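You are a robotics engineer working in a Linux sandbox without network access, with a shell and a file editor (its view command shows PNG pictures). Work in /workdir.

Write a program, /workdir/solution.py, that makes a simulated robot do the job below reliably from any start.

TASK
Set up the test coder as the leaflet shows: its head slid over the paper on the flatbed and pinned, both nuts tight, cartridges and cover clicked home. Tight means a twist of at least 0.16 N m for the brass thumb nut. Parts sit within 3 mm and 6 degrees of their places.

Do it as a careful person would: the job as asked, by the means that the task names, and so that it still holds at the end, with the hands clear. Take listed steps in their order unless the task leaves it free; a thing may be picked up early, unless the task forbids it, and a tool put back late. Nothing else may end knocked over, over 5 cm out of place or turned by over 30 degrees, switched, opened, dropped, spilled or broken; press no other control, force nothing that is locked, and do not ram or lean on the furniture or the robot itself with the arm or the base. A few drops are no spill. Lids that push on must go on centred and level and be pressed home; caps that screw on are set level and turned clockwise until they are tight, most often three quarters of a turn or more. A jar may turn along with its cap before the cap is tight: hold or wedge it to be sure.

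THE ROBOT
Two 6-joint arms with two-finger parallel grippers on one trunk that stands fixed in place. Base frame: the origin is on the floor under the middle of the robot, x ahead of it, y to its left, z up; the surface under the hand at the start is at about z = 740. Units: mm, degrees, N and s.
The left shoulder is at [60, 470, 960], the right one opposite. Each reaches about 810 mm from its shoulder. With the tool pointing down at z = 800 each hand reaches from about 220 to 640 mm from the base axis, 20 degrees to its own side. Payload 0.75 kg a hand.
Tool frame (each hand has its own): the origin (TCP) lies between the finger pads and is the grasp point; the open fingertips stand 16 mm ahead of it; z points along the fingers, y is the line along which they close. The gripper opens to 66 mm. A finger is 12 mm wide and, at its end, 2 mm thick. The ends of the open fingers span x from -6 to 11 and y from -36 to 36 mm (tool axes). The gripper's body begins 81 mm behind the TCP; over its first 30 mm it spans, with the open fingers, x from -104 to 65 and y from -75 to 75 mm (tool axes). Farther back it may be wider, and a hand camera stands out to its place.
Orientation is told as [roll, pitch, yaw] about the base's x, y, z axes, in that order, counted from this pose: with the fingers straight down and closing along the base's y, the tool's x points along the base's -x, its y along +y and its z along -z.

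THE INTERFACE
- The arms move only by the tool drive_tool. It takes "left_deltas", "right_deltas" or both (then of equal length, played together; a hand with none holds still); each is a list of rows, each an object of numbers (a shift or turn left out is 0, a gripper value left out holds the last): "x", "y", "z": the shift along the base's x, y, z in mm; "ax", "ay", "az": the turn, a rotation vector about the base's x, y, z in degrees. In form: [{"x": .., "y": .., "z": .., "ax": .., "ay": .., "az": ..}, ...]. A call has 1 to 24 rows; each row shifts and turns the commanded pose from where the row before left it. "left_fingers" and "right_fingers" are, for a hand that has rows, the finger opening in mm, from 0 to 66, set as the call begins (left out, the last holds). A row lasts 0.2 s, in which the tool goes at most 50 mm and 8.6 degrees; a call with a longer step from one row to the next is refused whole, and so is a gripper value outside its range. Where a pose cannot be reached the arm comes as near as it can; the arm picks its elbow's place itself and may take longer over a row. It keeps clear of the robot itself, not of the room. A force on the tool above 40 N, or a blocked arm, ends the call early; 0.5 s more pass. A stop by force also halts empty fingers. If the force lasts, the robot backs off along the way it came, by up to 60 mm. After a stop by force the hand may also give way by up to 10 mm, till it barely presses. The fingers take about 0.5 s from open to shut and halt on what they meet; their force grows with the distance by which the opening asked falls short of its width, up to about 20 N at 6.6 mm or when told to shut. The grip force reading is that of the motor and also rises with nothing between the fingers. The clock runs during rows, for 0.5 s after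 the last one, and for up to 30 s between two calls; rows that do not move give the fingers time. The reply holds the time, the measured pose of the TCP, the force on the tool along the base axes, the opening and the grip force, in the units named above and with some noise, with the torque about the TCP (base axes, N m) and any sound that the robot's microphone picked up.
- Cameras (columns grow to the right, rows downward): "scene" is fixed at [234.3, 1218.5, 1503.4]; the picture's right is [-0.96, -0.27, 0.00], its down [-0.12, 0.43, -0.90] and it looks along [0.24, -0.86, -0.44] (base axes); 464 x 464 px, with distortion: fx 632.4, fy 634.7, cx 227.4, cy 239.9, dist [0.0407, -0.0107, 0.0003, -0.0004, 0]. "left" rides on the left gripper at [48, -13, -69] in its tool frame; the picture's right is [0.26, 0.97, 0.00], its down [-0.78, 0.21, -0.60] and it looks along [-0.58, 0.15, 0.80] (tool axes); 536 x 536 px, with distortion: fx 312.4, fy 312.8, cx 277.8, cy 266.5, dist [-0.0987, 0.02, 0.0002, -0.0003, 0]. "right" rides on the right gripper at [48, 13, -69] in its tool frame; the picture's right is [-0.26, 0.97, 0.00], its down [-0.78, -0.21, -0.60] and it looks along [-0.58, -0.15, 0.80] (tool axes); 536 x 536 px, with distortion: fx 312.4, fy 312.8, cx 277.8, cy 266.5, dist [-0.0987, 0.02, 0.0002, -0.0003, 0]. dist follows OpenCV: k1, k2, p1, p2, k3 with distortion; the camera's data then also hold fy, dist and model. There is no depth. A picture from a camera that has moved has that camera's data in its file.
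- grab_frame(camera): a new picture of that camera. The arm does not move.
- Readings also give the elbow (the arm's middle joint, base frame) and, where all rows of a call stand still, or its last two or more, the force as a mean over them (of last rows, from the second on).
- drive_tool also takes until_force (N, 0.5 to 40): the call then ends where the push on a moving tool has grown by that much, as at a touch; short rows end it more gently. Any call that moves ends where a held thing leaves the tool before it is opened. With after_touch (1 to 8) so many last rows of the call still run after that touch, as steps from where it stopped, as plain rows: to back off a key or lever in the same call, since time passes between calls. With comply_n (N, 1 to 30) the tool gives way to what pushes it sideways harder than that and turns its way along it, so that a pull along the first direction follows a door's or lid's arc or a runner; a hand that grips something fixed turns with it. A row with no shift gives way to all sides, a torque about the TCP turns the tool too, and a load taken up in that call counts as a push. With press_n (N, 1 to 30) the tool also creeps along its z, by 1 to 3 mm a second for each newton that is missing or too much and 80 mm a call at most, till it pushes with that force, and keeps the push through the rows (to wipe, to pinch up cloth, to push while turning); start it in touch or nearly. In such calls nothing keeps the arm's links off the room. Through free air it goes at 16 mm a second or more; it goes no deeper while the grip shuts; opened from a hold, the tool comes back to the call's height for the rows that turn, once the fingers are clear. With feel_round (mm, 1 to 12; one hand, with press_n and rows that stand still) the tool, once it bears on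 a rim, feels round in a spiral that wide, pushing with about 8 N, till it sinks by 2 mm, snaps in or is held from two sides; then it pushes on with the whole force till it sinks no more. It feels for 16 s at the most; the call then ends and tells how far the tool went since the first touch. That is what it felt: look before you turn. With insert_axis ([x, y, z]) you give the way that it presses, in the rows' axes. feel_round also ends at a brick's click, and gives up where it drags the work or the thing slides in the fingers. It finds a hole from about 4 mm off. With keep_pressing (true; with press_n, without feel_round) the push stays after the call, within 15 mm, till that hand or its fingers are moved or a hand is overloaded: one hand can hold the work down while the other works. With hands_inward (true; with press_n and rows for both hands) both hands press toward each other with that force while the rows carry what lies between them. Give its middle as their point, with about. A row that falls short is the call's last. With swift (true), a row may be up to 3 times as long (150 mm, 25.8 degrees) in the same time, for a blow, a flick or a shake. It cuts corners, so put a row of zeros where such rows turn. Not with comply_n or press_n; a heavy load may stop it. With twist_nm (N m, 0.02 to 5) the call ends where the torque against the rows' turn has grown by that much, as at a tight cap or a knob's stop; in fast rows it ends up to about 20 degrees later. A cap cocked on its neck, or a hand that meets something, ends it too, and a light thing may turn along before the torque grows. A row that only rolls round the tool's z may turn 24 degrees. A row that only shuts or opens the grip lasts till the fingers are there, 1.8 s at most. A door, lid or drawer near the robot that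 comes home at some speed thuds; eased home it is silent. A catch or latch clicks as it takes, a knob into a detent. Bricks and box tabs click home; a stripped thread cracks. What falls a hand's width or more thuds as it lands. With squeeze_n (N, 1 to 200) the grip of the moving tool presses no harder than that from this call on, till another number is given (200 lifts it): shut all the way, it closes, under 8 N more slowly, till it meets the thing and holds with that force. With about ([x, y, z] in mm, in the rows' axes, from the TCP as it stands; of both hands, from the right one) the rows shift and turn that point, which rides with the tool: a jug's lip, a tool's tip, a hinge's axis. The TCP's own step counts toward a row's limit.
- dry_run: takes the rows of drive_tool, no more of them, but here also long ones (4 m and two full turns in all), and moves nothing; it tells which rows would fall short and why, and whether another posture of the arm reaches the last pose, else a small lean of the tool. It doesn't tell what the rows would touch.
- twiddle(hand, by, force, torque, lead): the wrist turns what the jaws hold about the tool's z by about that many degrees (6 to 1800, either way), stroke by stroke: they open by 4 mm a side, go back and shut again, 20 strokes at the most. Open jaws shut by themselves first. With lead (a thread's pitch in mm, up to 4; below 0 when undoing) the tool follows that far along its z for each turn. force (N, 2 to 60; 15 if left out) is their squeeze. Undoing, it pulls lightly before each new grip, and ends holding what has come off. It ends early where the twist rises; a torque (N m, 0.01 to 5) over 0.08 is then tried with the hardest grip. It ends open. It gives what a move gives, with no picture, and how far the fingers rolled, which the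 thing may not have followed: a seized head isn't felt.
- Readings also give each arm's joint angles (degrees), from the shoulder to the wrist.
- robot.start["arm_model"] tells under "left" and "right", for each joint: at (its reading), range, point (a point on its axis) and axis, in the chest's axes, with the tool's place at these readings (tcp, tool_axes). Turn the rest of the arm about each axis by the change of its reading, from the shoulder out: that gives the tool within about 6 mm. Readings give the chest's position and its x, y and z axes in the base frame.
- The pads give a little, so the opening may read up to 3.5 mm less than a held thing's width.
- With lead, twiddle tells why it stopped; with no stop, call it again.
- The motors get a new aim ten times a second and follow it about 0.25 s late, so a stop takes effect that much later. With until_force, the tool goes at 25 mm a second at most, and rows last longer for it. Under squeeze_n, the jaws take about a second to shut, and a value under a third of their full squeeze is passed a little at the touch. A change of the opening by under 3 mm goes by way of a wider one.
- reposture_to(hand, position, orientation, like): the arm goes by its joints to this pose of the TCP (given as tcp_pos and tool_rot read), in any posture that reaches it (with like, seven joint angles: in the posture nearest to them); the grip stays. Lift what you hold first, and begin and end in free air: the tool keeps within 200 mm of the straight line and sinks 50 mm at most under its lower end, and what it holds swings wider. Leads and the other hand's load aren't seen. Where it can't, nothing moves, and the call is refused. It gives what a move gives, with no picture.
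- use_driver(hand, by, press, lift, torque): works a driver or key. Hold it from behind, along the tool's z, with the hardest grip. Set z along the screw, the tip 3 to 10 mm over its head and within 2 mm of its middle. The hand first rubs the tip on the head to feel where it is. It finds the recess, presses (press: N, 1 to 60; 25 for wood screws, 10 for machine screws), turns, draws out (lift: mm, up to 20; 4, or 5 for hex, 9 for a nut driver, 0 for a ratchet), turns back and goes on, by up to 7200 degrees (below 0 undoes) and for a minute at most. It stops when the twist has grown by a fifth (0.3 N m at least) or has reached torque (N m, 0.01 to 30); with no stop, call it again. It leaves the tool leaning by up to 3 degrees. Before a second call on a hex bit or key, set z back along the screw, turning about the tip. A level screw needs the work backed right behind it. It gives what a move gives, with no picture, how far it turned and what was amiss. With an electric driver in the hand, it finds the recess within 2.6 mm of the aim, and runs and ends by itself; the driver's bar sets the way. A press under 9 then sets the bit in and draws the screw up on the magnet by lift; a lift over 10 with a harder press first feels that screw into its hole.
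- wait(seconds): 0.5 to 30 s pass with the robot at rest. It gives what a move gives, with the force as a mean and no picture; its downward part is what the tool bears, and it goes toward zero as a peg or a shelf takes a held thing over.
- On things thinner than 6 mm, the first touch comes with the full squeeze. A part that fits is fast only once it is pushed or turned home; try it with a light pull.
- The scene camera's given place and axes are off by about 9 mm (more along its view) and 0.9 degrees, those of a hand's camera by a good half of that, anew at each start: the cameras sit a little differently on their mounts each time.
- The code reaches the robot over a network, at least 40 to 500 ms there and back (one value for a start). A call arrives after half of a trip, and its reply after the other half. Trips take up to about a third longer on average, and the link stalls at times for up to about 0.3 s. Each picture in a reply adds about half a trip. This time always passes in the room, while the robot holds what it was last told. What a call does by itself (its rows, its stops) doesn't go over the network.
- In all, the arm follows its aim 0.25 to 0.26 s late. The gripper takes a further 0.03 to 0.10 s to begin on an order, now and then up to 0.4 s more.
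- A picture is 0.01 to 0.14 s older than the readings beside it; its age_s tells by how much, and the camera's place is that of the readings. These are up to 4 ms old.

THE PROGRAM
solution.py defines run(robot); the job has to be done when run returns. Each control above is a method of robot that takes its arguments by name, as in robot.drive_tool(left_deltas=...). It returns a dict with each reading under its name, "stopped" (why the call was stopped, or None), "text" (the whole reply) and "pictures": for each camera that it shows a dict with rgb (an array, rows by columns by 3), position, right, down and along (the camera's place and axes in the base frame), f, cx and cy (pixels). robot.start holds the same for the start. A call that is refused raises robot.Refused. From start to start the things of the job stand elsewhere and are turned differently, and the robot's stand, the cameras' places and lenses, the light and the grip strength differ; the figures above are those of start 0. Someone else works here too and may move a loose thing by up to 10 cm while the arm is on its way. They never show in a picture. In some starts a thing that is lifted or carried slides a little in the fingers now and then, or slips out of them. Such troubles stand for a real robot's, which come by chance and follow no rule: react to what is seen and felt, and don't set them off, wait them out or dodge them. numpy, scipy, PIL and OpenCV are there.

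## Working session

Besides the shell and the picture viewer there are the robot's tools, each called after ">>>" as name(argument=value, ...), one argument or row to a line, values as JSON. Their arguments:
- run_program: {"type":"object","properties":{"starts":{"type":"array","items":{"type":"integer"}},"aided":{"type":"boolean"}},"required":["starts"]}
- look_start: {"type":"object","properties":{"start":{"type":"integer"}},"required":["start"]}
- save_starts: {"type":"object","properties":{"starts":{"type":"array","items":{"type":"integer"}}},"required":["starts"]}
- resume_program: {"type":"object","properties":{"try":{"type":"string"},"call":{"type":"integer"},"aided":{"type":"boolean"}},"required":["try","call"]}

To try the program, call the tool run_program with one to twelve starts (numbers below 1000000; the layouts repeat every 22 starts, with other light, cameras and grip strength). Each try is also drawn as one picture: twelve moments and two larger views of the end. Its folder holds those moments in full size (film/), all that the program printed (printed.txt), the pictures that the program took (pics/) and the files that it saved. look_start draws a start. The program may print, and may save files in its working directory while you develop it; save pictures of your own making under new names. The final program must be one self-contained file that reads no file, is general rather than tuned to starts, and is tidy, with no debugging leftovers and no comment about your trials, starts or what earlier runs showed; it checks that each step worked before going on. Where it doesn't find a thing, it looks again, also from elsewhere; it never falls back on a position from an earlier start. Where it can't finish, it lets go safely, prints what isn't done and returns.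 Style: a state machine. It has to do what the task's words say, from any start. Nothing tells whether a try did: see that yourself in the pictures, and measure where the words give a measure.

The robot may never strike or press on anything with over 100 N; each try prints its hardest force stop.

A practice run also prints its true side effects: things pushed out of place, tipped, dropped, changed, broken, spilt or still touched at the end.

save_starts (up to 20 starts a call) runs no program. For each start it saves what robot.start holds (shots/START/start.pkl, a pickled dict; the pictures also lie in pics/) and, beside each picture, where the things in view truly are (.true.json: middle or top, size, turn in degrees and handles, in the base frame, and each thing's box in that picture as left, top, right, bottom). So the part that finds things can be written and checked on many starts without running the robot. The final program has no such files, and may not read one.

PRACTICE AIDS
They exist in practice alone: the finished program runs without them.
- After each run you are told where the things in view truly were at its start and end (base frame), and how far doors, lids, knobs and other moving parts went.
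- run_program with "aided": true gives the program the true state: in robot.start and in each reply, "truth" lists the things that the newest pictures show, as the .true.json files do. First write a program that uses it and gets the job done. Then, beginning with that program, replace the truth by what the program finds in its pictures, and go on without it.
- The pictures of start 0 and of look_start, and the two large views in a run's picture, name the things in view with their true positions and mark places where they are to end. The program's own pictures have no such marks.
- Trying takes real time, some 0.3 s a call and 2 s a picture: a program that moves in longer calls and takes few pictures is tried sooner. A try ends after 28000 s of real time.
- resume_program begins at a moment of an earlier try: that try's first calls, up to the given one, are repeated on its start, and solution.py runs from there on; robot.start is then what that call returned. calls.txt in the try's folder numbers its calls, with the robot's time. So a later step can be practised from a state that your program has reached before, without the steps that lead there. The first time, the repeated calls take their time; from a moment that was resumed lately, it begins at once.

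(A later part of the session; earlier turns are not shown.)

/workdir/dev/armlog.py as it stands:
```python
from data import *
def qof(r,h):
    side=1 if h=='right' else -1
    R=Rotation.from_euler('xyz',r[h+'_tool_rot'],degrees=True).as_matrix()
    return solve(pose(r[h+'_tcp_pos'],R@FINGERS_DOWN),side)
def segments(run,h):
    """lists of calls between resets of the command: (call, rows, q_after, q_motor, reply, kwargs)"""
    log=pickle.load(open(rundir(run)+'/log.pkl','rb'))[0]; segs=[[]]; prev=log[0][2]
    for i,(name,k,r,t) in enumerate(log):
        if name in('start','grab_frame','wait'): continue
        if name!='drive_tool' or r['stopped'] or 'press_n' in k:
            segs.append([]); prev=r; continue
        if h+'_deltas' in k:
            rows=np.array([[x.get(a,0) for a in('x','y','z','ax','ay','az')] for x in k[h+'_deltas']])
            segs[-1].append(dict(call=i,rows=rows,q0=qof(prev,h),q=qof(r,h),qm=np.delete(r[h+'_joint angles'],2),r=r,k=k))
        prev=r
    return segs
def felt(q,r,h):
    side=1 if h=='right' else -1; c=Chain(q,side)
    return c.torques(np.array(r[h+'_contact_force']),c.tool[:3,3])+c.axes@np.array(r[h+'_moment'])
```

```bash
cd /workdir; cat src/p5_arm.py
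```

```text
from p4_things import *  # local
# ---------------------------------------------------------------------------------------------
# The arms: kinematics, calibration against the coder, and moves that allow for joint friction.
# Joint vectors hold the six joints that move, as the motors read them.
# ---------------------------------------------------------------------------------------------

LINKS = np.array([305.9, 300.05, 199.8])
ELBOW_BEND = 11.22
JOINT_LOW = np.array([-170, -95, 22, -150, 14, -171])
JOINT_HIGH = np.array([170, 68.6, 165, 150, 122, 171])
SHOULDER_END = 68.0
PLAY = np.array([0.12, 0.74, 0.42, 0.16, 0.16, 0.17])
SCATTER = np.array([0.08, 0.14, 0.25, 0.11, 0.16, 0.11])
GIVE = np.array([0.15, 0.15, 0.14, 0.6, 0.6, 0.6])
FINGERS_DOWN = np.diag([-1.0, 1.0, -1.0])
ROW_SHIFT, ROW_TURN, ROW_ROLL, ROWS_A_CALL = 48.0, 8.3, 22.0, 24
BLOCKED = 4.2


def about(axis, angle):
    """Rotation matrices about the x (0), y (1) or z axis (2), for an array of angles."""
    c, s = np.cos(angle * RAD), np.sin(angle * RAD)
    R = np.zeros(np.shape(angle) + (3, 3))
    i, j = (axis + 1) % 3, (axis + 2) % 3
    R[..., axis, axis], R[..., i, i], R[..., j, j], R[..., i, j], R[..., j, i] = 1, c, c, -s, s
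    return R


class Chain:
    """An arm's links at the joint vectors q, in the robot's base frame."""

    def __init__(self, q, side, links=LINKS):
        q = np.moveaxis(np.asarray(q, float), -1, 0)
        plane = about(2, side * q[0])
        forearm = plane @ about(1, q[1] + q[2])
        rolled = forearm @ about(2, side * q[3])
        R = rolled @ about(1, q[4]) @ about(2, side * q[5])
        self.shoulder = np.array([60, -470 * side, 960.0]) + 0 * R[..., 0]
        self.elbow = self.shoulder + links[0] * (plane @ about(1, q[1] + ELBOW_BEND))[..., 2]
        self.wrist = self.elbow + links[1] * forearm[..., 2]
        self.tool = np.zeros(R.shape[:-2] + (4, 4))
        self.tool[..., :3, :3], self.tool[..., :3, 3], self.tool[..., 3, 3] = R, self.wrist + links[2] * R[..., 2], 1
        self.axes = np.stack([side * plane[..., 2], plane[..., 1], plane[..., 1], side * forearm[..., 2],
                              rolled[..., 1], side * R[..., 2]], -2)
        self.pivots = np.stack([self.shoulder, self.shoulder, self.elbow] + [self.wrist] * 3, -2)

    def torques(self, force, place):
        """The torque (N m) at each joint of a force on the hand."""
        return (np.cross(place[..., None, :] - self.pivots, force) * self.axes).sum(-1) / 1000

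    def sag(self):
        """How far the arm's weight takes each joint from its aim."""
        weight = -7.85 * EZ
        upper = self.torques(weight, 0.32 * self.shoulder + 0.68 * self.elbow) * (1, 1, 0, 0, 0, 0)
        lower = self.torques(weight, 0.45 * self.elbow + 0.55 * self.wrist) * (1, 1, 1, 0, 0, 0)
        hand = self.torques(weight, (self.tool @ (-8, 0, -125, 1))[..., :3])
        return GIVE * (upper + lower + hand)


def solve(T, side, links=LINKS):
    """Joint vectors for tool poses in the robot's base frame; not a number where out of reach."""
    R = T[..., :3, :3]
    x, y, z = np.moveaxis(T[..., :3, 3] - links[2] * R[..., 2] - (60, -470 * side, 960), -1, 0)
    heading, rise, span = np.arctan2(y, x) / RAD, np.arctan2(np.hypot(x, y), z) / RAD, np.sqrt(x * x + y * y + z * z)
    with np.errstate(invalid="ignore"):
        upper = rise - np.arccos((links[0] ** 2 + span ** 2 - links[1] ** 2) / (2 * links[0] * span)) / RAD
        lower = rise + np.arccos((links[1] ** 2 + span ** 2 - links[0] ** 2) / (2 * links[1] * span)) / RAD
    W = np.swapaxes(about(2, heading) @ about(1, lower), -1, -2) @ R
    return np.stack([side * heading, upper - ELBOW_BEND, lower - upper + ELBOW_BEND,
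                     side * np.arctan2(W[..., 1, 2], W[..., 0, 2]) / RAD,
                     np.arccos(np.clip(W[..., 2, 2], -1, 1)) / RAD,
                     side * np.arctan2(W[..., 2, 1], -W[..., 2, 0]) / RAD], -1)


def differences(A, B):
    """Like `difference`, for rows of poses."""
    turns = Rotation.from_matrix(A[:, :3, :3] @ np.swapaxes(B[:, :3, :3], 1, 2)).as_rotvec(degrees=True)
    return np.c_[A[:, :3, 3] - B[:, :3, 3], turns]


def between(A, B, shares):
    """Poses on the straight way from A to B."""
    step = difference(B, A)
    return np.array([displaced(A, share * step) for share in shares])


def eased(rows):
    """Shares of the way at the end of each row, for a move that starts and stops gently."""
    speeds = np.minimum(1, np.minimum(np.arange(1, rows + 1) / 1.5, np.arange(rows, 0, -1) / 2.5))
    return np.cumsum(speeds) / speeds.sum()


class Calibration:
    """Where the tool truly is, in the coder's frame, at given joint readings.

    It is learnt from sightings: camera poses found by fitting the coder's shape to pictures. The
    unknowns are the base's pose, the joints' offsets, the links' lengths and the camera's mount.
    """

    SPREAD = np.r_[60, 60, 4, 0.35, 0.35, 5, 1.2, 0.6, 0.7, 2.8, 2.5, 2.5, 1.2, 1.2, 1.0, 0.6, 0.4, 0.6, 0.2, 0.2, 0.2]
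    READING_NOISE = np.diag(np.square([0.4, 0.4, 0.4, 0.08, 0.08, 0.08]))

    def __init__(self, side, mount):
        self.side, self.rough_mount, self.rough_base = side, mount, np.eye(4)
        self.values = np.zeros(21)
        self.sightings = []
        self.adopt(self.values)

    def adopt(self, values):
        self.base = displaced(self.rough_base, values[:6])
        self.offsets, self.links = values[6:12], LINKS + values[12:15]
        self.mount = displaced(self.rough_mount, values[15:])

    def place(self, base=None, mount=None):
        self.rough_base = self.rough_base if base is None else base
        self.rough_mount = self.rough_mount if mount is None else mount
        self.adopt(self.values)
        if self.sightings:
            self.refit()

    def chain(self, q):
        return Chain(q + self.offsets, self.side, self.links)

    def tool(self, q):
        return self.base @ self.chain(q).tool

    def joints(self, T):
        return solve(inverse(self.base) @ T, self.side, self.links) - self.offsets

    def learn(self, q, camera, covariance):
        self.sightings.append((q, camera, np.linalg.cholesky(np.linalg.inv(covariance + self.READING_NOISE)).T))
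        self.refit()

    def refit(self):
        q, cameras, whiten = (np.array(column) for column in zip(*self.sightings[-80:]))

        def misfit(values):
            self.adopt(values)
            return np.einsum("nij,nj->ni", whiten, differences(self.tool(q) @ self.mount, cameras))

        for _ in range(2):
            now = misfit(self.values)
            J = np.stack([(misfit(self.values + 0.01 * e) - now) / 0.01 for e in np.eye(21)], -1).reshape(-1, 21)
            w = np.repeat(1 / (1 + (now ** 2).sum(1) / 50) ** 0.5 if len(q) > 3 else np.ones(len(q)), 6)
            normal = J.T @ (J * w[:, None]) + np.diag(self.SPREAD ** -2)
            self.values = self.values - np.linalg.solve(normal, J.T @ (w * now.ravel()) + self.values / self.SPREAD ** 2)
        self.adopt(self.values)


class Arm:
    """Drives one arm. Poses given to it are true tool poses in the coder's frame.

    A joint only moves once its aim leads it by its play. So every move first takes up the play in
    the direction of travel, and the estimate of the aim is corrected by how the joints follow it.
    """

    def __init__(self, robot, name):
        self.robot, self.name, self.side = robot, name, 1 if name == "right" else -1
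        self.calibration = Calibration(self.side, MOUNTS[name])
        self.trim = np.zeros(6)
        self.has_clicked = False
        self.take(robot.start)
        self.forget_aim()

    def take(self, reply):
        R = Rotation.from_euler("xyz", reply[self.name + "_tool_rot"], degrees=True).as_matrix()
        by_motors = np.delete(np.array(reply[self.name + "_joint angles"], float), 2)
        by_pose = solve(pose(reply[self.name + "_tcp_pos"], R @ FINGERS_DOWN), self.side)
        self.q = by_pose if np.abs(by_pose - by_motors).max() < 0.5 else by_motors
        self.force = np.array(reply[self.name + "_contact_force"], float)
        self.twist = float(np.dot(reply[self.name + "_moment"], R[:, 2]))
        self.opening = float(reply[self.name + "_gripper_width"])
        self.has_clicked = self.has_clicked or any(sound in str(reply.get("heard")) for sound in ("snap", "click"))
        self.reply = reply

    def forget_aim(self):
        self.aim = Chain(self.q - Chain(self.q, self.side).sag(), self.side).tool
        self.doubt = (2 * PLAY + 0.3) ** 2
        self.ways = np.zeros(6)

    @property
    def tool(self):
        return displaced(self.calibration.tool(self.q), self.trim)

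    def joints(self, T):
        return self.calibration.joints(displaced(T, -self.trim))

    def slack(self):
        """How far each joint's aim leads it."""
        return np.nan_to_num(solve(self.aim, self.side) - self.q + Chain(self.q, self.side).sag())

    @property
    def is_blocked(self):
        return self.force[2] > BLOCKED

    def send(self, aims, fingers=None, row_turn=ROW_TURN, **options):
        """Plays the aims as rows. Tells whether all of them were played."""
        rows = []
        for aim in aims:
            step = difference(aim, self.aim)
            parts = int(max(np.linalg.norm(step[:3]) / ROW_SHIFT, np.linalg.norm(step[3:]) / row_turn)) + 1
            rows += [dict(zip(("x", "y", "z", "ax", "ay", "az"), np.round(step / parts, 4).tolist()))] * parts
            self.aim = aim
        if fingers is not None:
            options[self.name + "_fingers"] = float(np.clip(fingers, 0, OPEN))
        for first in range(0, len(rows), ROWS_A_CALL):
            self.take(self.robot.drive_tool(**{self.name + "_deltas": rows[first:first + ROWS_A_CALL]}, **options))
            if self.reply["stopped"] or "out of reach" in self.reply["text"]:
                self.forget_aim()
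                return False
        return True

    def aims_along(self, path, pushes=None):
        """Aims that take the joints along the path, and the way each joint last goes."""
        path = np.vstack([self.q, path])
        ways, slacks = np.zeros(6), []
        last = path[0].copy()
        for k in range(1, len(path)):
            ahead = path[min(k + 1, len(path) - 1)] - last
            moving = np.abs(ahead) > 0.025
            ways[moving], last[moving] = np.sign(ahead[moving]), path[k, moving]
            slacks.append(ways * PLAY)
        chain = Chain(path, self.side)
        aims = path - chain.sag() + np.array(slacks[:1] + slacks)
        if pushes is not None:
            forces = np.vstack([np.zeros(3), pushes]) @ self.calibration.base[:3, :3]
            aims += GIVE * chain.torques(forces[:, None], chain.tool[:, :3, 3])
        aims[:, 1], aims[:, 2] = np.minimum(aims[:, 1], SHOULDER_END), np.maximum(aims[:, 2], ELBOW_BEND + 3)
        return list(Chain(aims, self.side).tool), ways

    def follow(self, path, free=True, rest=0, pushes=None, fingers=None):
        """Goes along a path of joint vectors; in free air the arm learns where its aim is."""
        before = self.q
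        aims, ways = self.aims_along(path, pushes)
        if not self.send(aims + aims[-1:] * rest, fingers):
            return False
        self.doubt += np.minimum(0.4, 0.05 + 0.01 * np.abs(self.q - before).sum()) ** 2 + (0.2 * PLAY * (ways - self.ways)) ** 2
        self.ways = np.where(ways == 0, self.ways, ways)
        if free and not self.is_blocked:
            self.correct_aim(ways, before)
        return True

    def correct_aim(self, ways, before):
        """A joint that has moved trails its aim by its play, and none trails it by more."""
        slack, moved = self.slack(), self.q - before
        ways = np.where(ways == 0, np.sign(moved) * (np.abs(moved) > SCATTER), ways)
        trailing = np.where(ways == 0, np.clip(slack, -PLAY, PLAY), ways * PLAY)
        gain = self.doubt / (self.doubt + SCATTER ** 2)
        self.doubt *= 1 - gain * np.abs(ways)
        self.aim = Chain(self.q - Chain(self.q, self.side).sag() + slack + gain * (trailing - slack), self.side).tool

    def swing(self, stops, speed=1.0, fingers=None):
        """Goes through the given joint vectors, all joints in step between one and the next."""
        corners = np.vstack([self.q, stops])
        path = np.vstack([np.linspace(a, b, 12, endpoint=False) for a, b in zip(corners, corners[1:])] + [corners[-1]])
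        tools = Chain(path, self.side).tool
        steps = differences(tools[1:], tools[:-1])
        rows = np.maximum(np.linalg.norm(steps[:, :3], axis=1) / ROW_SHIFT, np.linalg.norm(steps[:, 3:], axis=1) / ROW_TURN)
        rows = np.r_[0, np.cumsum(rows + 1e-6)]
        marks = rows[-1] * eased(int(rows[-1] / (0.95 * speed) + 2.5))
        return self.follow(np.stack([np.interp(marks, rows, joint) for joint in path.T], 1), rest=1, fingers=fingers)

    def line_to(self, goal, step):
        """Joint vectors on the straight way to a pose, about `step` mm apart."""
        start, way = self.tool, difference(goal, self.tool)
        rows = int(max(np.linalg.norm(way[:3]) / step, np.linalg.norm(way[3:]) / 5) + 1.5)
        path = np.array([self.joints(T) for T in between(start, goal, eased(rows))])
        return path[np.isfinite(path).all(1)]

    def glide(self, goal, step=12.0, free=True, rest=1, fingers=None):
        """Goes straight to a pose."""
        path = self.line_to(goal, step)
        return len(path) > 0 and self.follow(path, free, rest, fingers=fingers)

    def rub(self, point, shifts, forces):
        """Shifts a point that rides with the tool while it bears down with these forces.

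        The wrist alone moves it sideways, since a turn of the shoulder or the elbow would upset the force.
        """
        chain, base = self.calibration.chain(self.q), self.calibration.base[:3, :3]
        slopes = np.c_[np.cross(chain.axes, apply(chain.tool, point) - chain.pivots) @ base.T * RAD, chain.axes[:, 2]]
        slopes *= np.array([0, 1, 0, 1, 1, 1])[:, None]
        path = self.q + shifts @ np.linalg.solve(slopes @ slopes.T + 0.05 * np.eye(6), slopes[:, :3]).T
        path[:, 1] = np.maximum.accumulate(np.maximum(path[:, 1], self.q[1] + 0.03))
        return self.follow(path, False, 1, np.outer(np.broadcast_to(forces, len(path)), -EZ))

    def ease(self):
        """Takes the load off the hand: the aim goes to the middle of each joint's play."""
        self.ways = np.zeros(6)
        self.send([Chain(self.q - Chain(self.q, self.side).sag(), self.side).tool])

    def roll(self, angle, step=ROW_ROLL, fingers=None, **options):
        """Turns the hand about its own axis, once the fingers have gone to their opening."""
        aims = [self.aim @ spin(share * angle) for share in np.linspace(0, 1, int(abs(angle) / step) + 2)[1:]]
        return self.send([self.aim] * (0 if fingers is None else 4) + aims, fingers, ROW_ROLL + 1, **options)

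    def miss(self, goal, point=TIP):
        """How far a point that rides with the tool lies from where it would at the goal."""
        return apply(self.tool, point) - apply(goal, point)

    def settle(self, goal, tolerance=0.5, point=TIP, tries=4):
        """Corrects until the point lies within the tolerance of where it would at the goal."""
        for _ in range(tries):
            if np.linalg.norm(self.miss(goal, point) * (1, 1, 0.5)) < tolerance or not self.glide(goal, 4.0):
                break
        return np.linalg.norm(self.miss(goal, point) * (1, 1, 0.5)) < 2 * tolerance

    def set_fingers(self, opening, **options):
        self.send([self.aim] * 2, opening, **options)
```

```bash
cd /workdir; cat tools/t_calls.py tools/t_joints.py tools/t_cmd.py; cd tools; python3 t_joints.py 024_start52 right 104 132 2>&1 | cut -c1-230
```

```text
import sys; sys.path.insert(0,'/workdir/dev')
from armlog import *
run,h,a,b=sys.argv[1],sys.argv[2],int(sys.argv[3]),int(sys.argv[4])
log=pickle.load(open(rundir(run)+'/log.pkl','rb'))[0]
np.set_printoptions(precision=1,suppress=True,linewidth=220)
for i in range(a,b+1):
    n,k,r,t=log[i]
    if h+'_tcp_pos' not in r: print(i,n); continue
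    rows=k.get(h+'_deltas',[]); s=np.sum([[x.get(c,0) for c in('x','y','z','ax','ay','az')] for x in rows],0) if rows else ''
    print(i,n[:5],len(rows),s,{a:b for a,b in k.items() if 'deltas' not in a},'tcp',np.array(r[h+'_tcp_pos']),'F',np.array(r[h+'_contact_force']),'M',r[h+'_moment'],'w',r[h+'_gripper_width'],'q6 %.0f'%r[h+'_joint angles'][6],(r['stopped'] or '')[:14],r.get('heard') or '')
import sys,pickle; import numpy as np
np.set_printoptions(precision=1,suppress=True,linewidth=220)
run,h,a,b=sys.argv[1],sys.argv[2],int(sys.argv[3]),int(sys.argv[4])
log=pickle.load(open('/workdir/runs/'+run+'/log.pkl','rb'))[0]
for i in range(a,b+1):
    n,k,r,t=log[i]
    if h+'_tcp_pos' not in r: continue
    print(i,len(k.get(h+'_deltas',[])),r['time_s'],np.array(r[h+'_joint angles']),np.array(r[h+'_tcp_pos']),np.array(r[h+'_contact_force']),[l[:90] for l in r['text'].split('\n') if not l.startswith(('left','right','chest','time_s'))])
import sys; sys.path.insert(0,'/workdir/dev')
from data import *
def chain(run,h):
    log=pickle.load(open('/workdir/runs/'+run+'/log.pkl','rb'))[0]; side=1 if h=='right' else -1
    def meas(r): return pose(r[h+'_tcp_pos'],Rotation.from_euler('xyz',r[h+'_tool_rot'],degrees=True).as_matrix()@FINGERS_DOWN)
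    C=meas(log[0][2])
    for i,(n,k,r,t) in enumerate(log):
        if n!='drive_tool': continue
        for x in k.get(h+'_deltas',[]): C=displaced(C,np.array([x.get(c,0) for c in('x','y','z','ax','ay','az')]))
        if r['stopped'] and h+'_deltas' in k: C=meas(r)
        if h+'_deltas' in k: yield i,len(k[h+'_deltas']),C,meas(r),solve(C,side),np.delete(r[h+'_joint angles'],2),r
if __name__=='__main__':
  run,h,a,b=sys.argv[1],sys.argv[2],int(sys.argv[3]),int(sys.argv[4])
  for i,n,C,T,qc,q,r in chain(run,h):
    if a<=i<=b: print(i,n,'cmd',C[:3,3],'off',T[:3,3]-C[:3,3],'qcmd',qc[:3],'q',q[:3],'span %.1f'%np.linalg.norm(C[:3,3]-199.8*C[:3,2]-(60,470*(1 if h=='left' else -1),960)))
104 5 260.2 [  61.2   65.2    0.    26.2    2.9   85.8 -150. ] [343.6  67.  825.6] [ 0.2  3.  -1.2] []
105 7 262.1 [  61.5   65.6    0.    28.1    3.2   84.5 -150. ] [338.3  65.4 811.6] [ -6.3 -11.6  -0.2] ['stops so far: 1, the hardest at 40 N', 'stopped in row 6 (right hand): the force on the tool passed its limit at 40 N (the re
106 23 267.4 [  61.4   65.7    0.    28.7    3.1   83.9 -150.3] [338.9  64.8 806.7] [ -6.3 -11.    4.6] ['stops so far: 1, the hardest at 40 N']
107 14 270.9 [ 61.5  66.3   0.   27.7   2.4  84.4 149.7] [340.5  64.  805.7] [-2.  -3.6  4.3] ['stops so far: 1, the hardest at 40 N']
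108 6 272.8 [ 61.6  65.9   0.   28.5   2.2  84.  149.8] [340.3  63.6 806.1] [  0.5   1.2 -10. ] ['stops so far: 1, the hardest at 40 N']
109 1 273.6 [ 61.6  65.8   0.   28.5   2.2  84.1 149.8] [340.6  63.4 806.7] [5.3 9.8 6.1] ['stops so far: 1, the hardest at 40 N']
110 2 274.9 [ 61.6  65.8   0.   29.8   2.1  83.1 149.8] [340.   61.9 800. ] [-0.5 -1.3 -0.1] ['stops so far: 1, the hardest at 40 N']
111 2 276.2 [ 61.6  65.6   0.   28.6   2.   84.1 149.8] [341.   63.5 808.4] [ -6.9 -11.5  -0.3] ['stops so far: 1, the hardest at 40 N']
112 4 277.8 [ 61.4  65.6   0.   28.1   2.7  84.9 149.6] [340.3  62.9 810.7] [-1.6 -2.9 -0.9] ['stops so far: 1, the hardest at 40 N']
113 14 281.4 [  61.2   66.2    0.    26.6    2.9   85.9 -149.9] [341.2  63.3 813.1] [-5.1 -8.4  0. ] ['stops so far: 1, the hardest at 40 N']
115 4 283.4 [  61.2   66.3    0.    25.     3.2   86.6 -150. ] [341.8  66.2 819.9] [ 6.  10.5 -0.8] ['stops so far: 1, the hardest at 40 N']
116 7 285.4 [  61.2   67.     0.    28.3    3.3   84.1 -150.2] [338.9  61.7 795.7] [ 6.3 12.5 -1. ] ['stops so far: 1, the hardest at 40 N']
117 6 287.3 [  61.2   65.7    0.    23.8    3.    86.5 -149.9] [345.2  71.2 832.8] [-6.1 -9.8  0.2] ['stops so far: 1, the hardest at 40 N']
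118 9 289.9 [  61.2   67.9    0.    25.5    3.5   85.4 -150.3] [339.9  65.3 800.2] [-1.4 -2.4  2.6] ['stops so far: 1, the hardest at 40 N']
119 5 291.6 [  61.2   67.     0.    26.     3.1   85.1 -150. ] [341.9  66.  807.3] [ 8.8 11.6 -1.7] ['stops so far: 1, the hardest at 40 N']
120 2 292.9 [  61.4   66.5    0.    26.9    2.9   84.7 -150. ] [341.   65.7 807.2] [ 0.8  1.2 -2.6] ['stops so far: 1, the hardest at 40 N']
121 14 295.8 [61.2 66.4  0.  20.5  3.2 89.5 54.5] [344.6  70.5 842.9] [-4.8 -7.8  0.7] ['stops so far: 1, the hardest at 40 N', 'stopped in row 12 (right hand): the held thing left the tool; the commanded pose is now th']
122 1 296.7 [61.2 66.3  0.  18.4  3.1 90.6 57.1] [345.9  72.8 855.1] [-2.3 -3.9  3.9] ['stops so far: 1, the hardest at 40 N']
123 2 298.0 [61.2 66.7  0.  20.5  3.2 89.3 57.2] [344.4  70.7 839.4] [3.2 6.2 0.3] ['stops so far: 1, the hardest at 40 N']
124 6 299.9 [61.2 66.2  0.  25.5  3.2 86.5 57. ] [341.3  65.3 817.9] [ 2.7  6.1 -2.2] ['stops so far: 1, the hardest at 40 N']
125 10 302.6 [  61.3   64.7    0.    30.     3.6   83.2 -150.1] [339.   64.6 810.1] [ 8.6 16.4 -2.1] ['stops so far: 1, the hardest at 40 N']
127 4 304.5 [  61.3   64.9    0.    29.7    3.4   82.8 -150.3] [340.2  66.3 810. ] [ -7.2 -12.4   0.2] ['stops so far: 1, the hardest at 40 N']
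128 4 306.0 [  61.3   65.4    0.    29.8    3.1   82.7 -150.7] [340.8  64.6 804.3] [ -7.2 -12.3   1.2] ['stops so far: 1, the hardest at 40 N']
129 4 307.5 [  61.3   65.6    0.    29.2    3.2   83.2 -150.7] [340.9  64.7 805.2] [ -8.  -12.9   1. ] ['stops so far: 1, the hardest at 40 N']
130 4 309.0 [  61.3   65.9    0.    28.4    3.2   83.8 -150.7] [340.5  64.4 805.7] [ -6.5 -12.3   1.4] ['stops so far: 1, the hardest at 40 N']
131 4 310.5 [  61.3   66.1    0.    29.     3.2   83.6 -150.8] [339.6  63.3 801. ] [ 3.6  7.5 -0.1] ['stops so far: 1, the hardest at 40 N']
132 5 312.2 [  61.1   67.1    0.    27.8    3.1   84.4 -150.9] [340.3  61.3 796.5] [ 6.9 10.6 -0.5] ['stops so far: 1, the hardest at 40 N']
```

```bash
cd /workdir/tools; python3 t_cmd.py 024_start52 right 100 132 2>&1 | cut -c1-200; cd ..; cat src/p8_plan.py
```

```text
101 2 cmd [339.4  67.4 830.1] off [-0.3 -1.4 -2.5] qcmd [61.6 60.9 33.9] q [61.6 65.4 25.3] span 594.2
102 5 cmd [341.1  63.4 816.1] off [-3.4 -1.8 -7. ] qcmd [61.1 61.9 34.6] q [61.4 65.7 28.2] span 593.4
104 5 cmd [345.6  70.6 838.5] off [ -2.   -3.6 -12.9] qcmd [61.1 60.  34.1] q [61.2 65.2 26.2] span 593.9
105 7 cmd [338.3  65.4 811.6] off [0. 0. 0.] qcmd [61.5 65.6 28. ] q [61.5 65.6 28.1] span 599.5
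106 23 cmd [338.   62.1 798. ] off [0.9 2.7 8.7] qcmd [61.5 67.1 27.6] q [61.4 65.7 28.7] span 599.8
107 14 cmd [338.   62.1 798. ] off [2.5 1.9 7.7] qcmd [62.1 65.  31.8] q [61.5 66.3 27.7] span 596.2
108 6 cmd [341.8  66.1 821.8] off [ -1.5  -2.5 -15.7] qcmd [62.1 62.8 31.6] q [61.6 65.9 28.5] span 596.4
109 1 cmd [340.5  63.7 806.1] off [ 0.1 -0.3  0.6] qcmd [62.1 64.  32.3] q [61.6 65.8 28.5] span 595.7
110 2 cmd [340.5  63.7 806.1] off [-0.5 -1.8 -6.1] qcmd [62.1 64.  32.3] q [61.6 65.8 29.8] span 595.7
111 2 cmd [340.5  63.7 806.1] off [ 0.5 -0.2  2.3] qcmd [62.1 64.  32.3] q [61.6 65.6 28.6] span 595.7
112 4 cmd [341.5  63.8 815.1] off [-1.2 -0.9 -4.4] qcmd [61.7 64.  30.5] q [61.4 65.6 28.1] span 597.4
113 14 cmd [341.5  63.8 815.1] off [-0.3 -0.5 -2. ] qcmd [61.3 66.1 26.2] q [61.2 66.2 26.6] span 600.8
115 4 cmd [340.7  68.8 828. ] off [ 1.1 -2.6 -8.1] qcmd [61.5 65.  26.1] q [61.2 66.3 25. ] span 600.8
116 7 cmd [340.3  64.6 803.6] off [-1.4 -2.9 -7.9] qcmd [61.4 67.1 26.4] q [61.2 67.  28.3] span 600.6
117 6 cmd [344.5  71.  832.1] off [0.7 0.2 0.7] qcmd [61.4 65.  25.3] q [61.2 65.7 23.8] span 601.4
118 9 cmd [338.8  64.  795.9] off [1.1 1.3 4.3] qcmd [61.4 68.2 25.9] q [61.2 67.9 25.5] span 601.0
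119 5 cmd [343.   67.7 821.6] off [ -1.1  -1.7 -14.3] qcmd [61.4 64.9 27.4] q [61.2 67.  26. ] span 599.9
120 2 cmd [343.   67.7 821.6] off [ -2.   -2.  -14.4] qcmd [61.4 64.9 27.4] q [61.4 66.5 26.9] span 599.9
121 14 cmd [344.6  70.5 842.9] off [0. 0. 0.] qcmd [61.2 65.9 21.4] q [61.2 66.4 20.5] span 603.6
122 1 cmd [344.6  70.5 842.9] off [ 1.3  2.3 12.2] qcmd [61.2 65.9 21.4] q [61.2 66.3 18.4] span 603.6
123 2 cmd [344.6  70.5 842.9] off [-0.2  0.2 -3.5] qcmd [61.2 65.9 21.4] q [61.2 66.7 20.5] span 603.6
124 6 cmd [341.4  66.7 825.7] off [-0.1 -1.4 -7.8] qcmd [61.2 65.4 25.7] q [61.2 66.2 25.5] span 601.1
125 10 cmd [341.4  66.7 825.7] off [ -2.4  -2.1 -15.6] qcmd [61.  58.9 38.8] q [61.3 64.7 30. ] span 588.5
127 4 cmd [341.5  64.8 808.4] off [-1.3  1.5  1.6] qcmd [61.  60.6 38.7] q [61.3 64.9 29.7] span 588.6
128 4 cmd [342.8  63.2 802.4] off [-2.   1.4  1.9] qcmd [60.8 61.6 37.8] q [61.3 65.4 29.8] span 589.8
129 4 cmd [342.   63.4 802.9] off [-1.1  1.3  2.3] qcmd [60.8 61.9 37.2] q [61.3 65.6 29.2] span 590.4
130 4 cmd [340.7  63.8 803.2] off [-0.2  0.6  2.5] qcmd [60.9 62.  36.9] q [61.3 65.9 28.4] span 590.8
131 4 cmd [341.7  63.3 803.5] off [-2.1  0.  -2.5] qcmd [60.9 62.  36.7] q [61.3 66.1 29. ] span 591.0
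132 5 cmd [342.5  63.2 805.3] off [-2.2 -1.9 -8.8] qcmd [60.8 62.  36.5] q [61.1 67.1 27.8] span 591.2
from p7_parts import *  # local
# ---------------------------------------------------------------------------------------------
# The scene, free space and the choice of grasps.
# ---------------------------------------------------------------------------------------------

HOVER, LET_GO = 45.0, 9.0
SPARE_OPENINGS = ((20, 0), (10, 1.0))
FINGER_ROOM, BODY_ROOM, ARM_ROOM, FAR = 1.5, 3.0, 42.0, 30.0
TRUNK_EDGE = np.array([180.0, 848.0])  # x and z within which the robot keeps its hands from its trunk


@functools.lru_cache
def hand_points(name):
    """Points over the shut hand in its tool frame, how each moves as it opens, and the room that each needs."""
    sections = np.array(FINGER_SECTIONS)[::-1]
    rows = []
    for z in (16, 11, 5, -2, -10, -19, -28, -38, -48, -58, -68):
        x0, x1, y0, y1 = (np.interp(z, sections[:, 0], sections[:, k]) for k in range(1, 5))
        ring = [(x, y) for x in np.linspace(x0, x1, 3 if z > -15 else 4) for y in (y0, y1)]
        rows += [(x, side * y, z, 0, side / 2, 0, FINGER_ROOM) for x, y in ring for side in (1, -1)]
    for frame, box in BODY_BOXES + ((MOUNTS[name], CAMERA_BOX),):
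        spans = np.reshape(box, (3, 2))
        points = grid(*(np.linspace(a, b, int((b - a) / 22) + 2) for a, b in spans))
        rows += [(*point, 0, 0, 0, BODY_ROOM) for point in apply(frame, points[(points[:, :, None] == spans).any((1, 2))])]
    rows = np.array(rows)
    return rows[:, :3], rows[:, 3:6], rows[:, 6]


class Obstacles:
    """Convex solids on the table."""

    def __init__(self, shapes):
        self.shapes = shapes
        self.solids = [planes for shape in shapes for planes in shape.solids]
        self.boxes = [(c.min(0), c.max(0)) for shape in shapes for c in shape.corners]

    def gaps(self, X, cap=FAR):
        """How far each point lies from the solids and the table, up to the cap."""
        flat = X.reshape(-1, 3)
        gaps = np.minimum(flat[:, 2], cap)
        x, y, z = flat.T.copy()
        low, high = flat.min(0) - cap, flat.max(0) + cap
        for planes, (a, b) in zip(self.solids, self.boxes):
            if (a < high).all() and (b > low).all():
                near = np.flatnonzero((z < b[2] + cap) & (x > a[0] - cap) & (x < b[0] + cap)
                                      & (y > a[1] - cap) & (y < b[1] + cap))
                gaps[near] = np.minimum(gaps[near], (flat[near] @ planes[:, :3].T + planes[:, 3]).max(1))
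        return gaps.reshape(X.shape[:-1])

    def room(self, arm, q, opening, load=None):
        """The least spare room round the arm at each of the joint vectors q."""
        points, spreads, needs = hand_points(arm.name)
        points = points + np.multiply.outer(opening, spreads)
        if load is not None:
            points, needs = np.vstack([points, load]), np.r_[needs, np.zeros(len(load))]
        chain = arm.calibration.chain(q)
        tools = arm.calibration.base @ chain.tool
        hand = self.gaps(points @ np.swapaxes(tools[:, :3, :3], 1, 2) + tools[:, None, :3, 3]) - needs
        forearm = apply(arm.calibration.base, np.linspace(chain.elbow, chain.wrist, 7, axis=1))
        read = Chain(q, arm.side).tool[:, ::2]
        from_trunk = (points @ np.swapaxes(read[:, :, :3], 1, 2) + read[:, None, :, 3] - TRUNK_EDGE).max(2)
        return np.min([hand.min(1), from_trunk.min(1), self.gaps(forearm, ARM_ROOM + FAR).min(1) - ARM_ROOM], 0)


class Scene:
    """What is known of the table, in the coder's frame."""

    def __init__(self):
        self.frame, self.head = coder_frame(), coder_head()
        self.head_y = HEAD_PARKED
        self.is_found = False
        self.leaflet = None
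        self.table = None
        self.parts = []

    def with_head_at(self, head_y):
        scene = copy.copy(self)
        scene.head_y = head_y
        return scene

    def placed_head(self):
        return self.head.at(pose((0, self.head_y, 0)))

    def coder(self):
        return self.frame + self.placed_head()

    def place_of(self, seat):
        return shifted(seat.pose, self.head_y * seat.is_on_head * EY)

    def standing(self, but=None):
        """The shapes of all things on the table other than the coder."""
        shapes = [part.shape for part in self.parts if part.holder is None and part is not but]
        return shapes + ([] if self.leaflet is None else [LEAFLET.at(self.leaflet)])

    def solids(self, but=None):
        return [planes for shape in self.standing(but) for planes in shape.solids]

    def obstacles(self, but=None):
        return Obstacles([self.coder()] + self.standing(but))

    def lasting_obstacles(self, but=None):
        """The obstacles, with the head all along the way that it has yet to slide."""
        heads = [self.with_head_at(y).placed_head() for y in np.arange(0, self.head_y - 5, 50)]
        return Obstacles([self.coder()] + heads + self.standing(but))

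    def loose(self, kind):
        return [part for part in self.parts if part.kind is kind and part.seat is None]

    def part_in(self, seat):
        return next((part for part in self.parts if part.seat is seat), None)


def within_range(q):
    """Whether the joints can take these angles; near full stretch the shoulder needs more range to spare."""
    with np.errstate(invalid="ignore"):
        spare = 0.3 * np.maximum(0, 35 - q[..., 2])
        return ((q > JOINT_LOW) & (q < JOINT_HIGH)).all(-1) & (q[..., 1] < JOINT_HIGH[1] - spare)


def strain(q):
    """A cost for postures near full stretch, a straight wrist or a joint's end."""
    beyond = np.c_[q[:, 1] - 64, 48 - q[:, 2], 30 - q[:, 4], q[:, 4] - 114, np.abs(q[:, 5]) - 155]
    return np.square(np.maximum(0, beyond) / (4, 14, 10, 8, 12)).sum(1)


def raised(T, height):
    T = T.copy()
    T[..., 2, 3] += height
    return T


def reach_costs(arm, tools):
    """What it costs the arm to stand at each tool pose; infinite where it cannot."""
    q = arm.calibration.joints(tools)
    lean = np.arccos(np.clip(-tools[:, 2, 2], -1, 1)) / RAD
    return np.where(within_range(q) & (lean < 80), (lean / 30) ** 2 + strain(q), np.inf)


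def way_costs(arm, obstacles, tools, opening, ways, load=None):
    """What it costs to come to each tool pose from the end of its way; infinite where it is barred."""
    stops = np.array([tools] * 3)
    stops[..., :3, 3] += np.multiply.outer((0, 0.45, 1), np.broadcast_to(ways, (len(tools), 3)))
    costs = np.maximum(reach_costs(arm, stops[0]), reach_costs(arm, stops[2]))
    q = arm.calibration.joints(stops)
    index = np.flatnonzero(np.isfinite(costs) & (np.ptp(q[:, :, 3:], axis=0).max(1) < 60))
    room = np.full(len(index), FAR)
    for postures in q:
        if len(index):
            room = np.minimum(room, obstacles.room(arm, postures[index], opening, load))
            index, room = index[room > 0], room[room > 0]
    result = np.full(len(tools), np.inf)
    result[index] = costs[index] + 2 * np.exp(-room / 2) + 0.3 * np.exp(-room / 10)
    return result


class Move:
    """A tool pose at which a hand takes or leaves a part, and the way from there to free air."""

    def __init__(self, cost, hand=None, tool=None, way=None, opening=None, grasp=None, place=None):
        self.cost, self.hand, self.tool, self.way = cost, hand, tool, way
        self.opening, self.grasp, self.place = opening, grasp, place


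NO_MOVE = Move(np.inf)


def cheapest(moves):
    return min(moves, key=lambda move: move.cost, default=NO_MOVE)


def pick_moves(hand, obstacles, kind, T, grasps):
    """For each grasp, the best way to take a part that lies at T."""
    best = [NO_MOVE] * len(grasps)
    places = T @ kind.twins
    tools = places @ np.array([grasp.pose for grasp in grasps])[:, None]
    widths = np.array([grasp.width for grasp in grasps])
    usable = (np.abs(tools[..., 2, 1]) < kind.level_grip) & (tools[..., 2, 2] < -0.2)
    for width, (spare, price), upward in itertools.product(set(widths), SPARE_OPENINGS, (False, True)):
        opening, least = min(width + spare, OPEN), price + 0.2 * upward + max(0, width + 12 - OPEN) / 3
        wanting = np.array([move.cost > least + grasp.cost + 1.0 for move, grasp in zip(best, grasps)])
        rows, columns = np.nonzero(usable & (wanting & (widths == width))[:, None])
        if len(rows):
            chosen = tools[rows, columns]
            ways = HOVER * (np.tile(EZ, (len(rows), 1)) if upward else -chosen[:, :3, 2])
            costs = least + way_costs(hand, obstacles, chosen, opening, ways)
            for k in np.flatnonzero(np.isfinite(costs)):
                grasp = grasps[rows[k]]
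                if costs[k] + grasp.cost < best[rows[k]].cost:
                    best[rows[k]] = Move(costs[k] + grasp.cost, hand, chosen[k], ways[k], opening, grasp,
                                         places[columns[k]])
    return best


def rough_move(hand, obstacles, part, seed):
    """The best way to take a part askew, or off the middle of the fingers, so that it comes to them as they shut.

    A trial is a row of: slew and tilt of the closing axis, lean, offset along that axis, how much
    less deep the fingers go, their spare opening, and the slopes of the way out along x and y.
    """
    low, high = np.array([(-36, -28, -75, -21, 0, 6, -1.2, -1.2), (36, 28, 75, 21, 4, 44, 1.2, 1.2)])
    grips = np.array([(*apply(T, point), np.arctan2(*(T[1::-1, :3] @ axis)) / RAD + flip, width, cost)
                      for T in part.pose @ part.kind.twins for point, axis, width, cost in part.kind.grips
                      for flip in (90, -90) if abs(T[2, :3] @ axis) < 0.14])
    if not len(grips):
        return NO_MOVE
    with_part = Obstacles(obstacles.shapes + [part.shape])

    def poses(grip, trial):
        heading = about(2, grip[:, 3] + trial[:, 0])
        tools = np.tile(np.eye(4), (len(trial), 1, 1))
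        tools[:, :3, :3] = heading @ about(0, trial[:, 1]) @ about(1, trial[:, 2]) @ FINGERS_DOWN
        pinch = grip[:, :3] + trial[:, 3:4] * heading[:, :, 1]
        tools[:, :3, 3] = pinch - (tools[:, :3, :3] @ (PINCH + np.outer(trial[:, 4], EZ))[:, :, None])[:, :, 0]
        ways = HOVER * unit(np.c_[trial[:, 6:], np.ones(len(trial))])
        return tools, ways, np.minimum(grip[:, 4] + trial[:, 5], OPEN), pinch

    def costs(grip, trial, shares):
        tools, ways, openings, _ = poses(grip, trial)
        stops = np.array([tools] * len(shares))
        stops[..., :3, 3] += np.multiply.outer(shares, ways)
        total = np.max([reach_costs(hand, each) for each in stops], 0) / 2
        total[openings < grip[:, 4] + 2 * np.abs(trial[:, 3]) + 4] = np.inf
        index = np.flatnonzero(np.isfinite(total))
        for some in np.array_split(index, len(index) // 500 + 1) if len(index) else ():
            postures, widths = hand.calibration.joints(stops[:, some]), grip[some, 4]
            room = np.min([with_part.room(hand, q, openings[some]) for q in postures]
                          + [obstacles.room(hand, postures[0], each) for each in (widths, (widths + openings[some]) / 2)], 0)
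            total[some] += 4 * np.exp(-np.maximum(room, -1) / 2) + 6 * np.maximum(0, -1 - room)
        rise = trial[:, 3] * np.sin(trial[:, 1] * RAD)
        return total + grip[:, 5] + np.square(np.c_[trial[:, :2], trial[:, 3:5], rise, trial[:, 6:]] / (20, 14, 12, 3.5, 2.5, 1.5, 1.5)).sum(1)

    chance = np.random.default_rng(seed)
    grip, trial = grips[chance.integers(len(grips), size=60000)], chance.uniform(low, high, (60000, 8))
    trial[:, 6:] = 0
    cost = costs(grip, trial, (0,))
    if not np.isfinite(cost).any():
        return NO_MOVE
    best = np.argsort(cost)[:32]
    grip, trial, shares = grip[best], trial[best], (0, 0.15, 0.35, 0.65, 1)
    for reach, kept in zip(np.geomspace(0.14, 0.01, 24), np.geomspace(32, 3, 24).astype(int)):
        near = trial[:, None] + reach * (high - low) * chance.normal(size=(len(trial), 30, 8)) * (np.arange(30) > 0)[:, None]
        near = np.clip(near, low, high)
        cost = costs(np.repeat(grip, 30, 0), near.reshape(-1, 8), shares).reshape(-1, 30)
        best = np.argsort(cost.min(1))[:kept]
        grip, trial, cost = grip[best], near[best, cost[best].argmin(1)], cost[best].min(1)
    tool, way, opening, pinch = (each[0] for each in poses(grip, trial))
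    centred = shifted(part.pose, pinch - grip[0, :3])
    move = Move(cost[0], hand, tool, way, opening, Grasp(inverse(centred) @ tool, grip[0, 4], is_rough=True), part.pose)
    move.trial, move.grip, move.room = trial[0], apply(inverse(part.pose), grip[0, :3]), with_part.room(hand, hand.calibration.joints(tool[None]), opening)[0]  # dev
    return move


def place_moves(hand, obstacles, places, grasps, lead):
    """For each grasp, the best way to set a part down at one of the places, from straight above."""
    best = [NO_MOVE] * len(grasps)
    tools = places @ np.array([grasp.pose for grasp in grasps])[:, None]
    widths = np.array([grasp.width for grasp in grasps])
    way = (lead + 15) * EZ
    for width in set(widths):
        rows, columns = np.nonzero((tools[..., 2, 2] < -0.2) & (widths == width)[:, None])
        costs = way_costs(hand, obstacles, tools[rows, columns], width + LET_GO, way) if len(rows) else []
        for k in np.flatnonzero(np.isfinite(costs)):
            if costs[k] < best[rows[k]].cost:
                best[rows[k]] = Move(costs[k], hand, tools[rows[k], columns[k]], way, width + LET_GO, grasps[rows[k]],
                                     places[columns[k]])
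    return best


def seat_moves(hand, obstacles, place, seat, grasps):
    """For each grasp, the best way to seat a part; a nut must be held along its axis to be turned."""
    moves = place_moves(hand, obstacles, place @ seat.kind.twins, grasps, seat.lead)
    return [NO_MOVE if seat.kind is NUT and grasp.pose[2, 2] > -0.997 else move for grasp, move in zip(grasps, moves)]


def head_move(hand, scene, target, grasp):
    """The move that grips the head with this grasp, at what it costs along the way to the target."""
    opening, costs = grasp.width + 12, []
    for head_y in (target, (scene.head_y + target) / 2, scene.head_y):
        tool = shifted(grasp.pose, head_y * EY)
        if reach_costs(hand, tool[None])[0] == np.inf:
            return NO_MOVE
        costs.append(way_costs(hand, scene.with_head_at(head_y).obstacles(), tool[None], opening, HOVER * EZ)[0])
    return Move(np.mean(costs) + grasp.cost, hand, tool, HOVER * EZ, opening, grasp)


def free_spots(scene, obstacles, radius):
    """Places on the table or the flatbed with that much room round them."""
    spots = grid(*(np.arange(low + radius + 25, high - radius - 25, 26) for low, high in scene.table), [0])
    spots[:, 2] = ground(spots)
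    ring = np.vstack([np.c_[circle(0, 0, r, 10), np.zeros(10)] for r in (radius / 2, radius)])
    X = spots[:, None] + ring
    spots = spots[((ground(X) == spots[:, 2:]) & ~on_rack(X)).all(1)]
    columns = spots[:, None] + np.vstack([ring + z * EZ for z in (12, 35, 60)])
    return spots[obstacles.gaps(columns, 12).min(1) > 10]


class Relay:
    """Places to set a part down so that it can be taken anew for one of the `onward` ways to seat it.

    Where no such way can follow, a place counts by how near to upright the part rests there.
    A part in a rough grasp is set down in the `stance` in which it was taken.
    """

    DEAD_END = 20.0

    def __init__(self, scene, obstacles, kind, onward, stance=None):
        self.kind, self.obstacles = kind, obstacles
        self.onward = sorted(onward, key=lambda way: way.cost + way.grasp.cost)[:60]
        spots = free_spots(scene, obstacles, kind.radius)
        from_robot = np.linalg.norm(apply(inverse(onward[0].hand.calibration.base), spots)[:, :2], axis=1)
        self.spots = spots[np.argsort(from_robot)[:160]]
        self.stances = [spin(heading) @ each for each in (kind.stances if stance is None else [stance])
                        for heading in range(0, 360 // (len(kind.twins) if stance is None and abs(each[2, 2]) > 0.9 else 1), 20)]
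        then = np.full((len(self.stances), len(self.spots)), self.DEAD_END)
        for way in self.onward:
            then = np.minimum(then, self.reach(way.hand, way.grasp) + way.cost + way.grasp.cost)
        askew = np.array([1 - stance[2, 2] for stance in self.stances])
        self.extra = 2 * askew[:, None] * (kind is not PIN) + (np.abs(self.spots[:, 1]) < 50 + kind.radius)
        self.then = then

    def turns(self, stance, grasp):
        """The twins of a stance in which the part can be held with this grasp."""
        if grasp.is_rough:
            return stance[None]
        places = stance @ self.kind.twins
        tools = places @ grasp.pose
        return places[(np.abs(tools[:, 2, 1]) < self.kind.level_grip) & (tools[:, 2, 2] < -0.25)]

    def reach(self, hand, grasp, wanted=True):
        """For each stance and spot, what it costs the hand to hold the part there."""
        costs = np.full((len(self.stances), len(self.spots)), np.inf)
        for row, stance, columns in zip(costs, self.stances, np.broadcast_to(wanted, costs.shape)):
            tools = self.turns(stance, grasp) @ grasp.pose
            if len(tools) and columns.any():
                tools = np.repeat(tools[None], columns.sum(), 0)
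                tools[..., :3, 3] += self.spots[columns, None]
                row[columns] = reach_costs(hand, tools.reshape(-1, 4, 4)).reshape(columns.sum(), -1).min(1)
        return costs

    def estimate(self, hand, grasp):
        hopeful = self.then + self.extra < self.then.min() + 5
        return min((self.reach(hand, grasp, hopeful) + self.then + self.extra).min(), self.DEAD_END)

    def best_move(self, hand, grasp):
        costs = self.reach(hand, grasp) + self.then + self.extra
        best, tried = NO_MOVE, 0
        for row, column in zip(*np.unravel_index(np.argsort(costs, axis=None)[:300], costs.shape)):
            if costs[row, column] >= best.cost - 0.7 or tried > (12 if best.cost < self.DEAD_END else 50):
                break
            places = pose(self.spots[column]) @ self.turns(self.stances[row], grasp)
            (move,) = place_moves(hand, self.obstacles, places, [grasp], 15)
            if move.cost < np.inf:
                tried += 1
                then = [self.DEAD_END]
                for taker in (hand, hand.other):
                    ways = [way for way in self.onward if way.hand is taker]
                    if ways:
                        picks = pick_moves(taker, self.obstacles, self.kind, move.place, [way.grasp for way in ways])
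                        then += [pick.cost + way.cost for pick, way in zip(picks, ways)]
                move.cost += min(then) + self.extra[row, column]
                best = cheapest([best, move])
        return best
```

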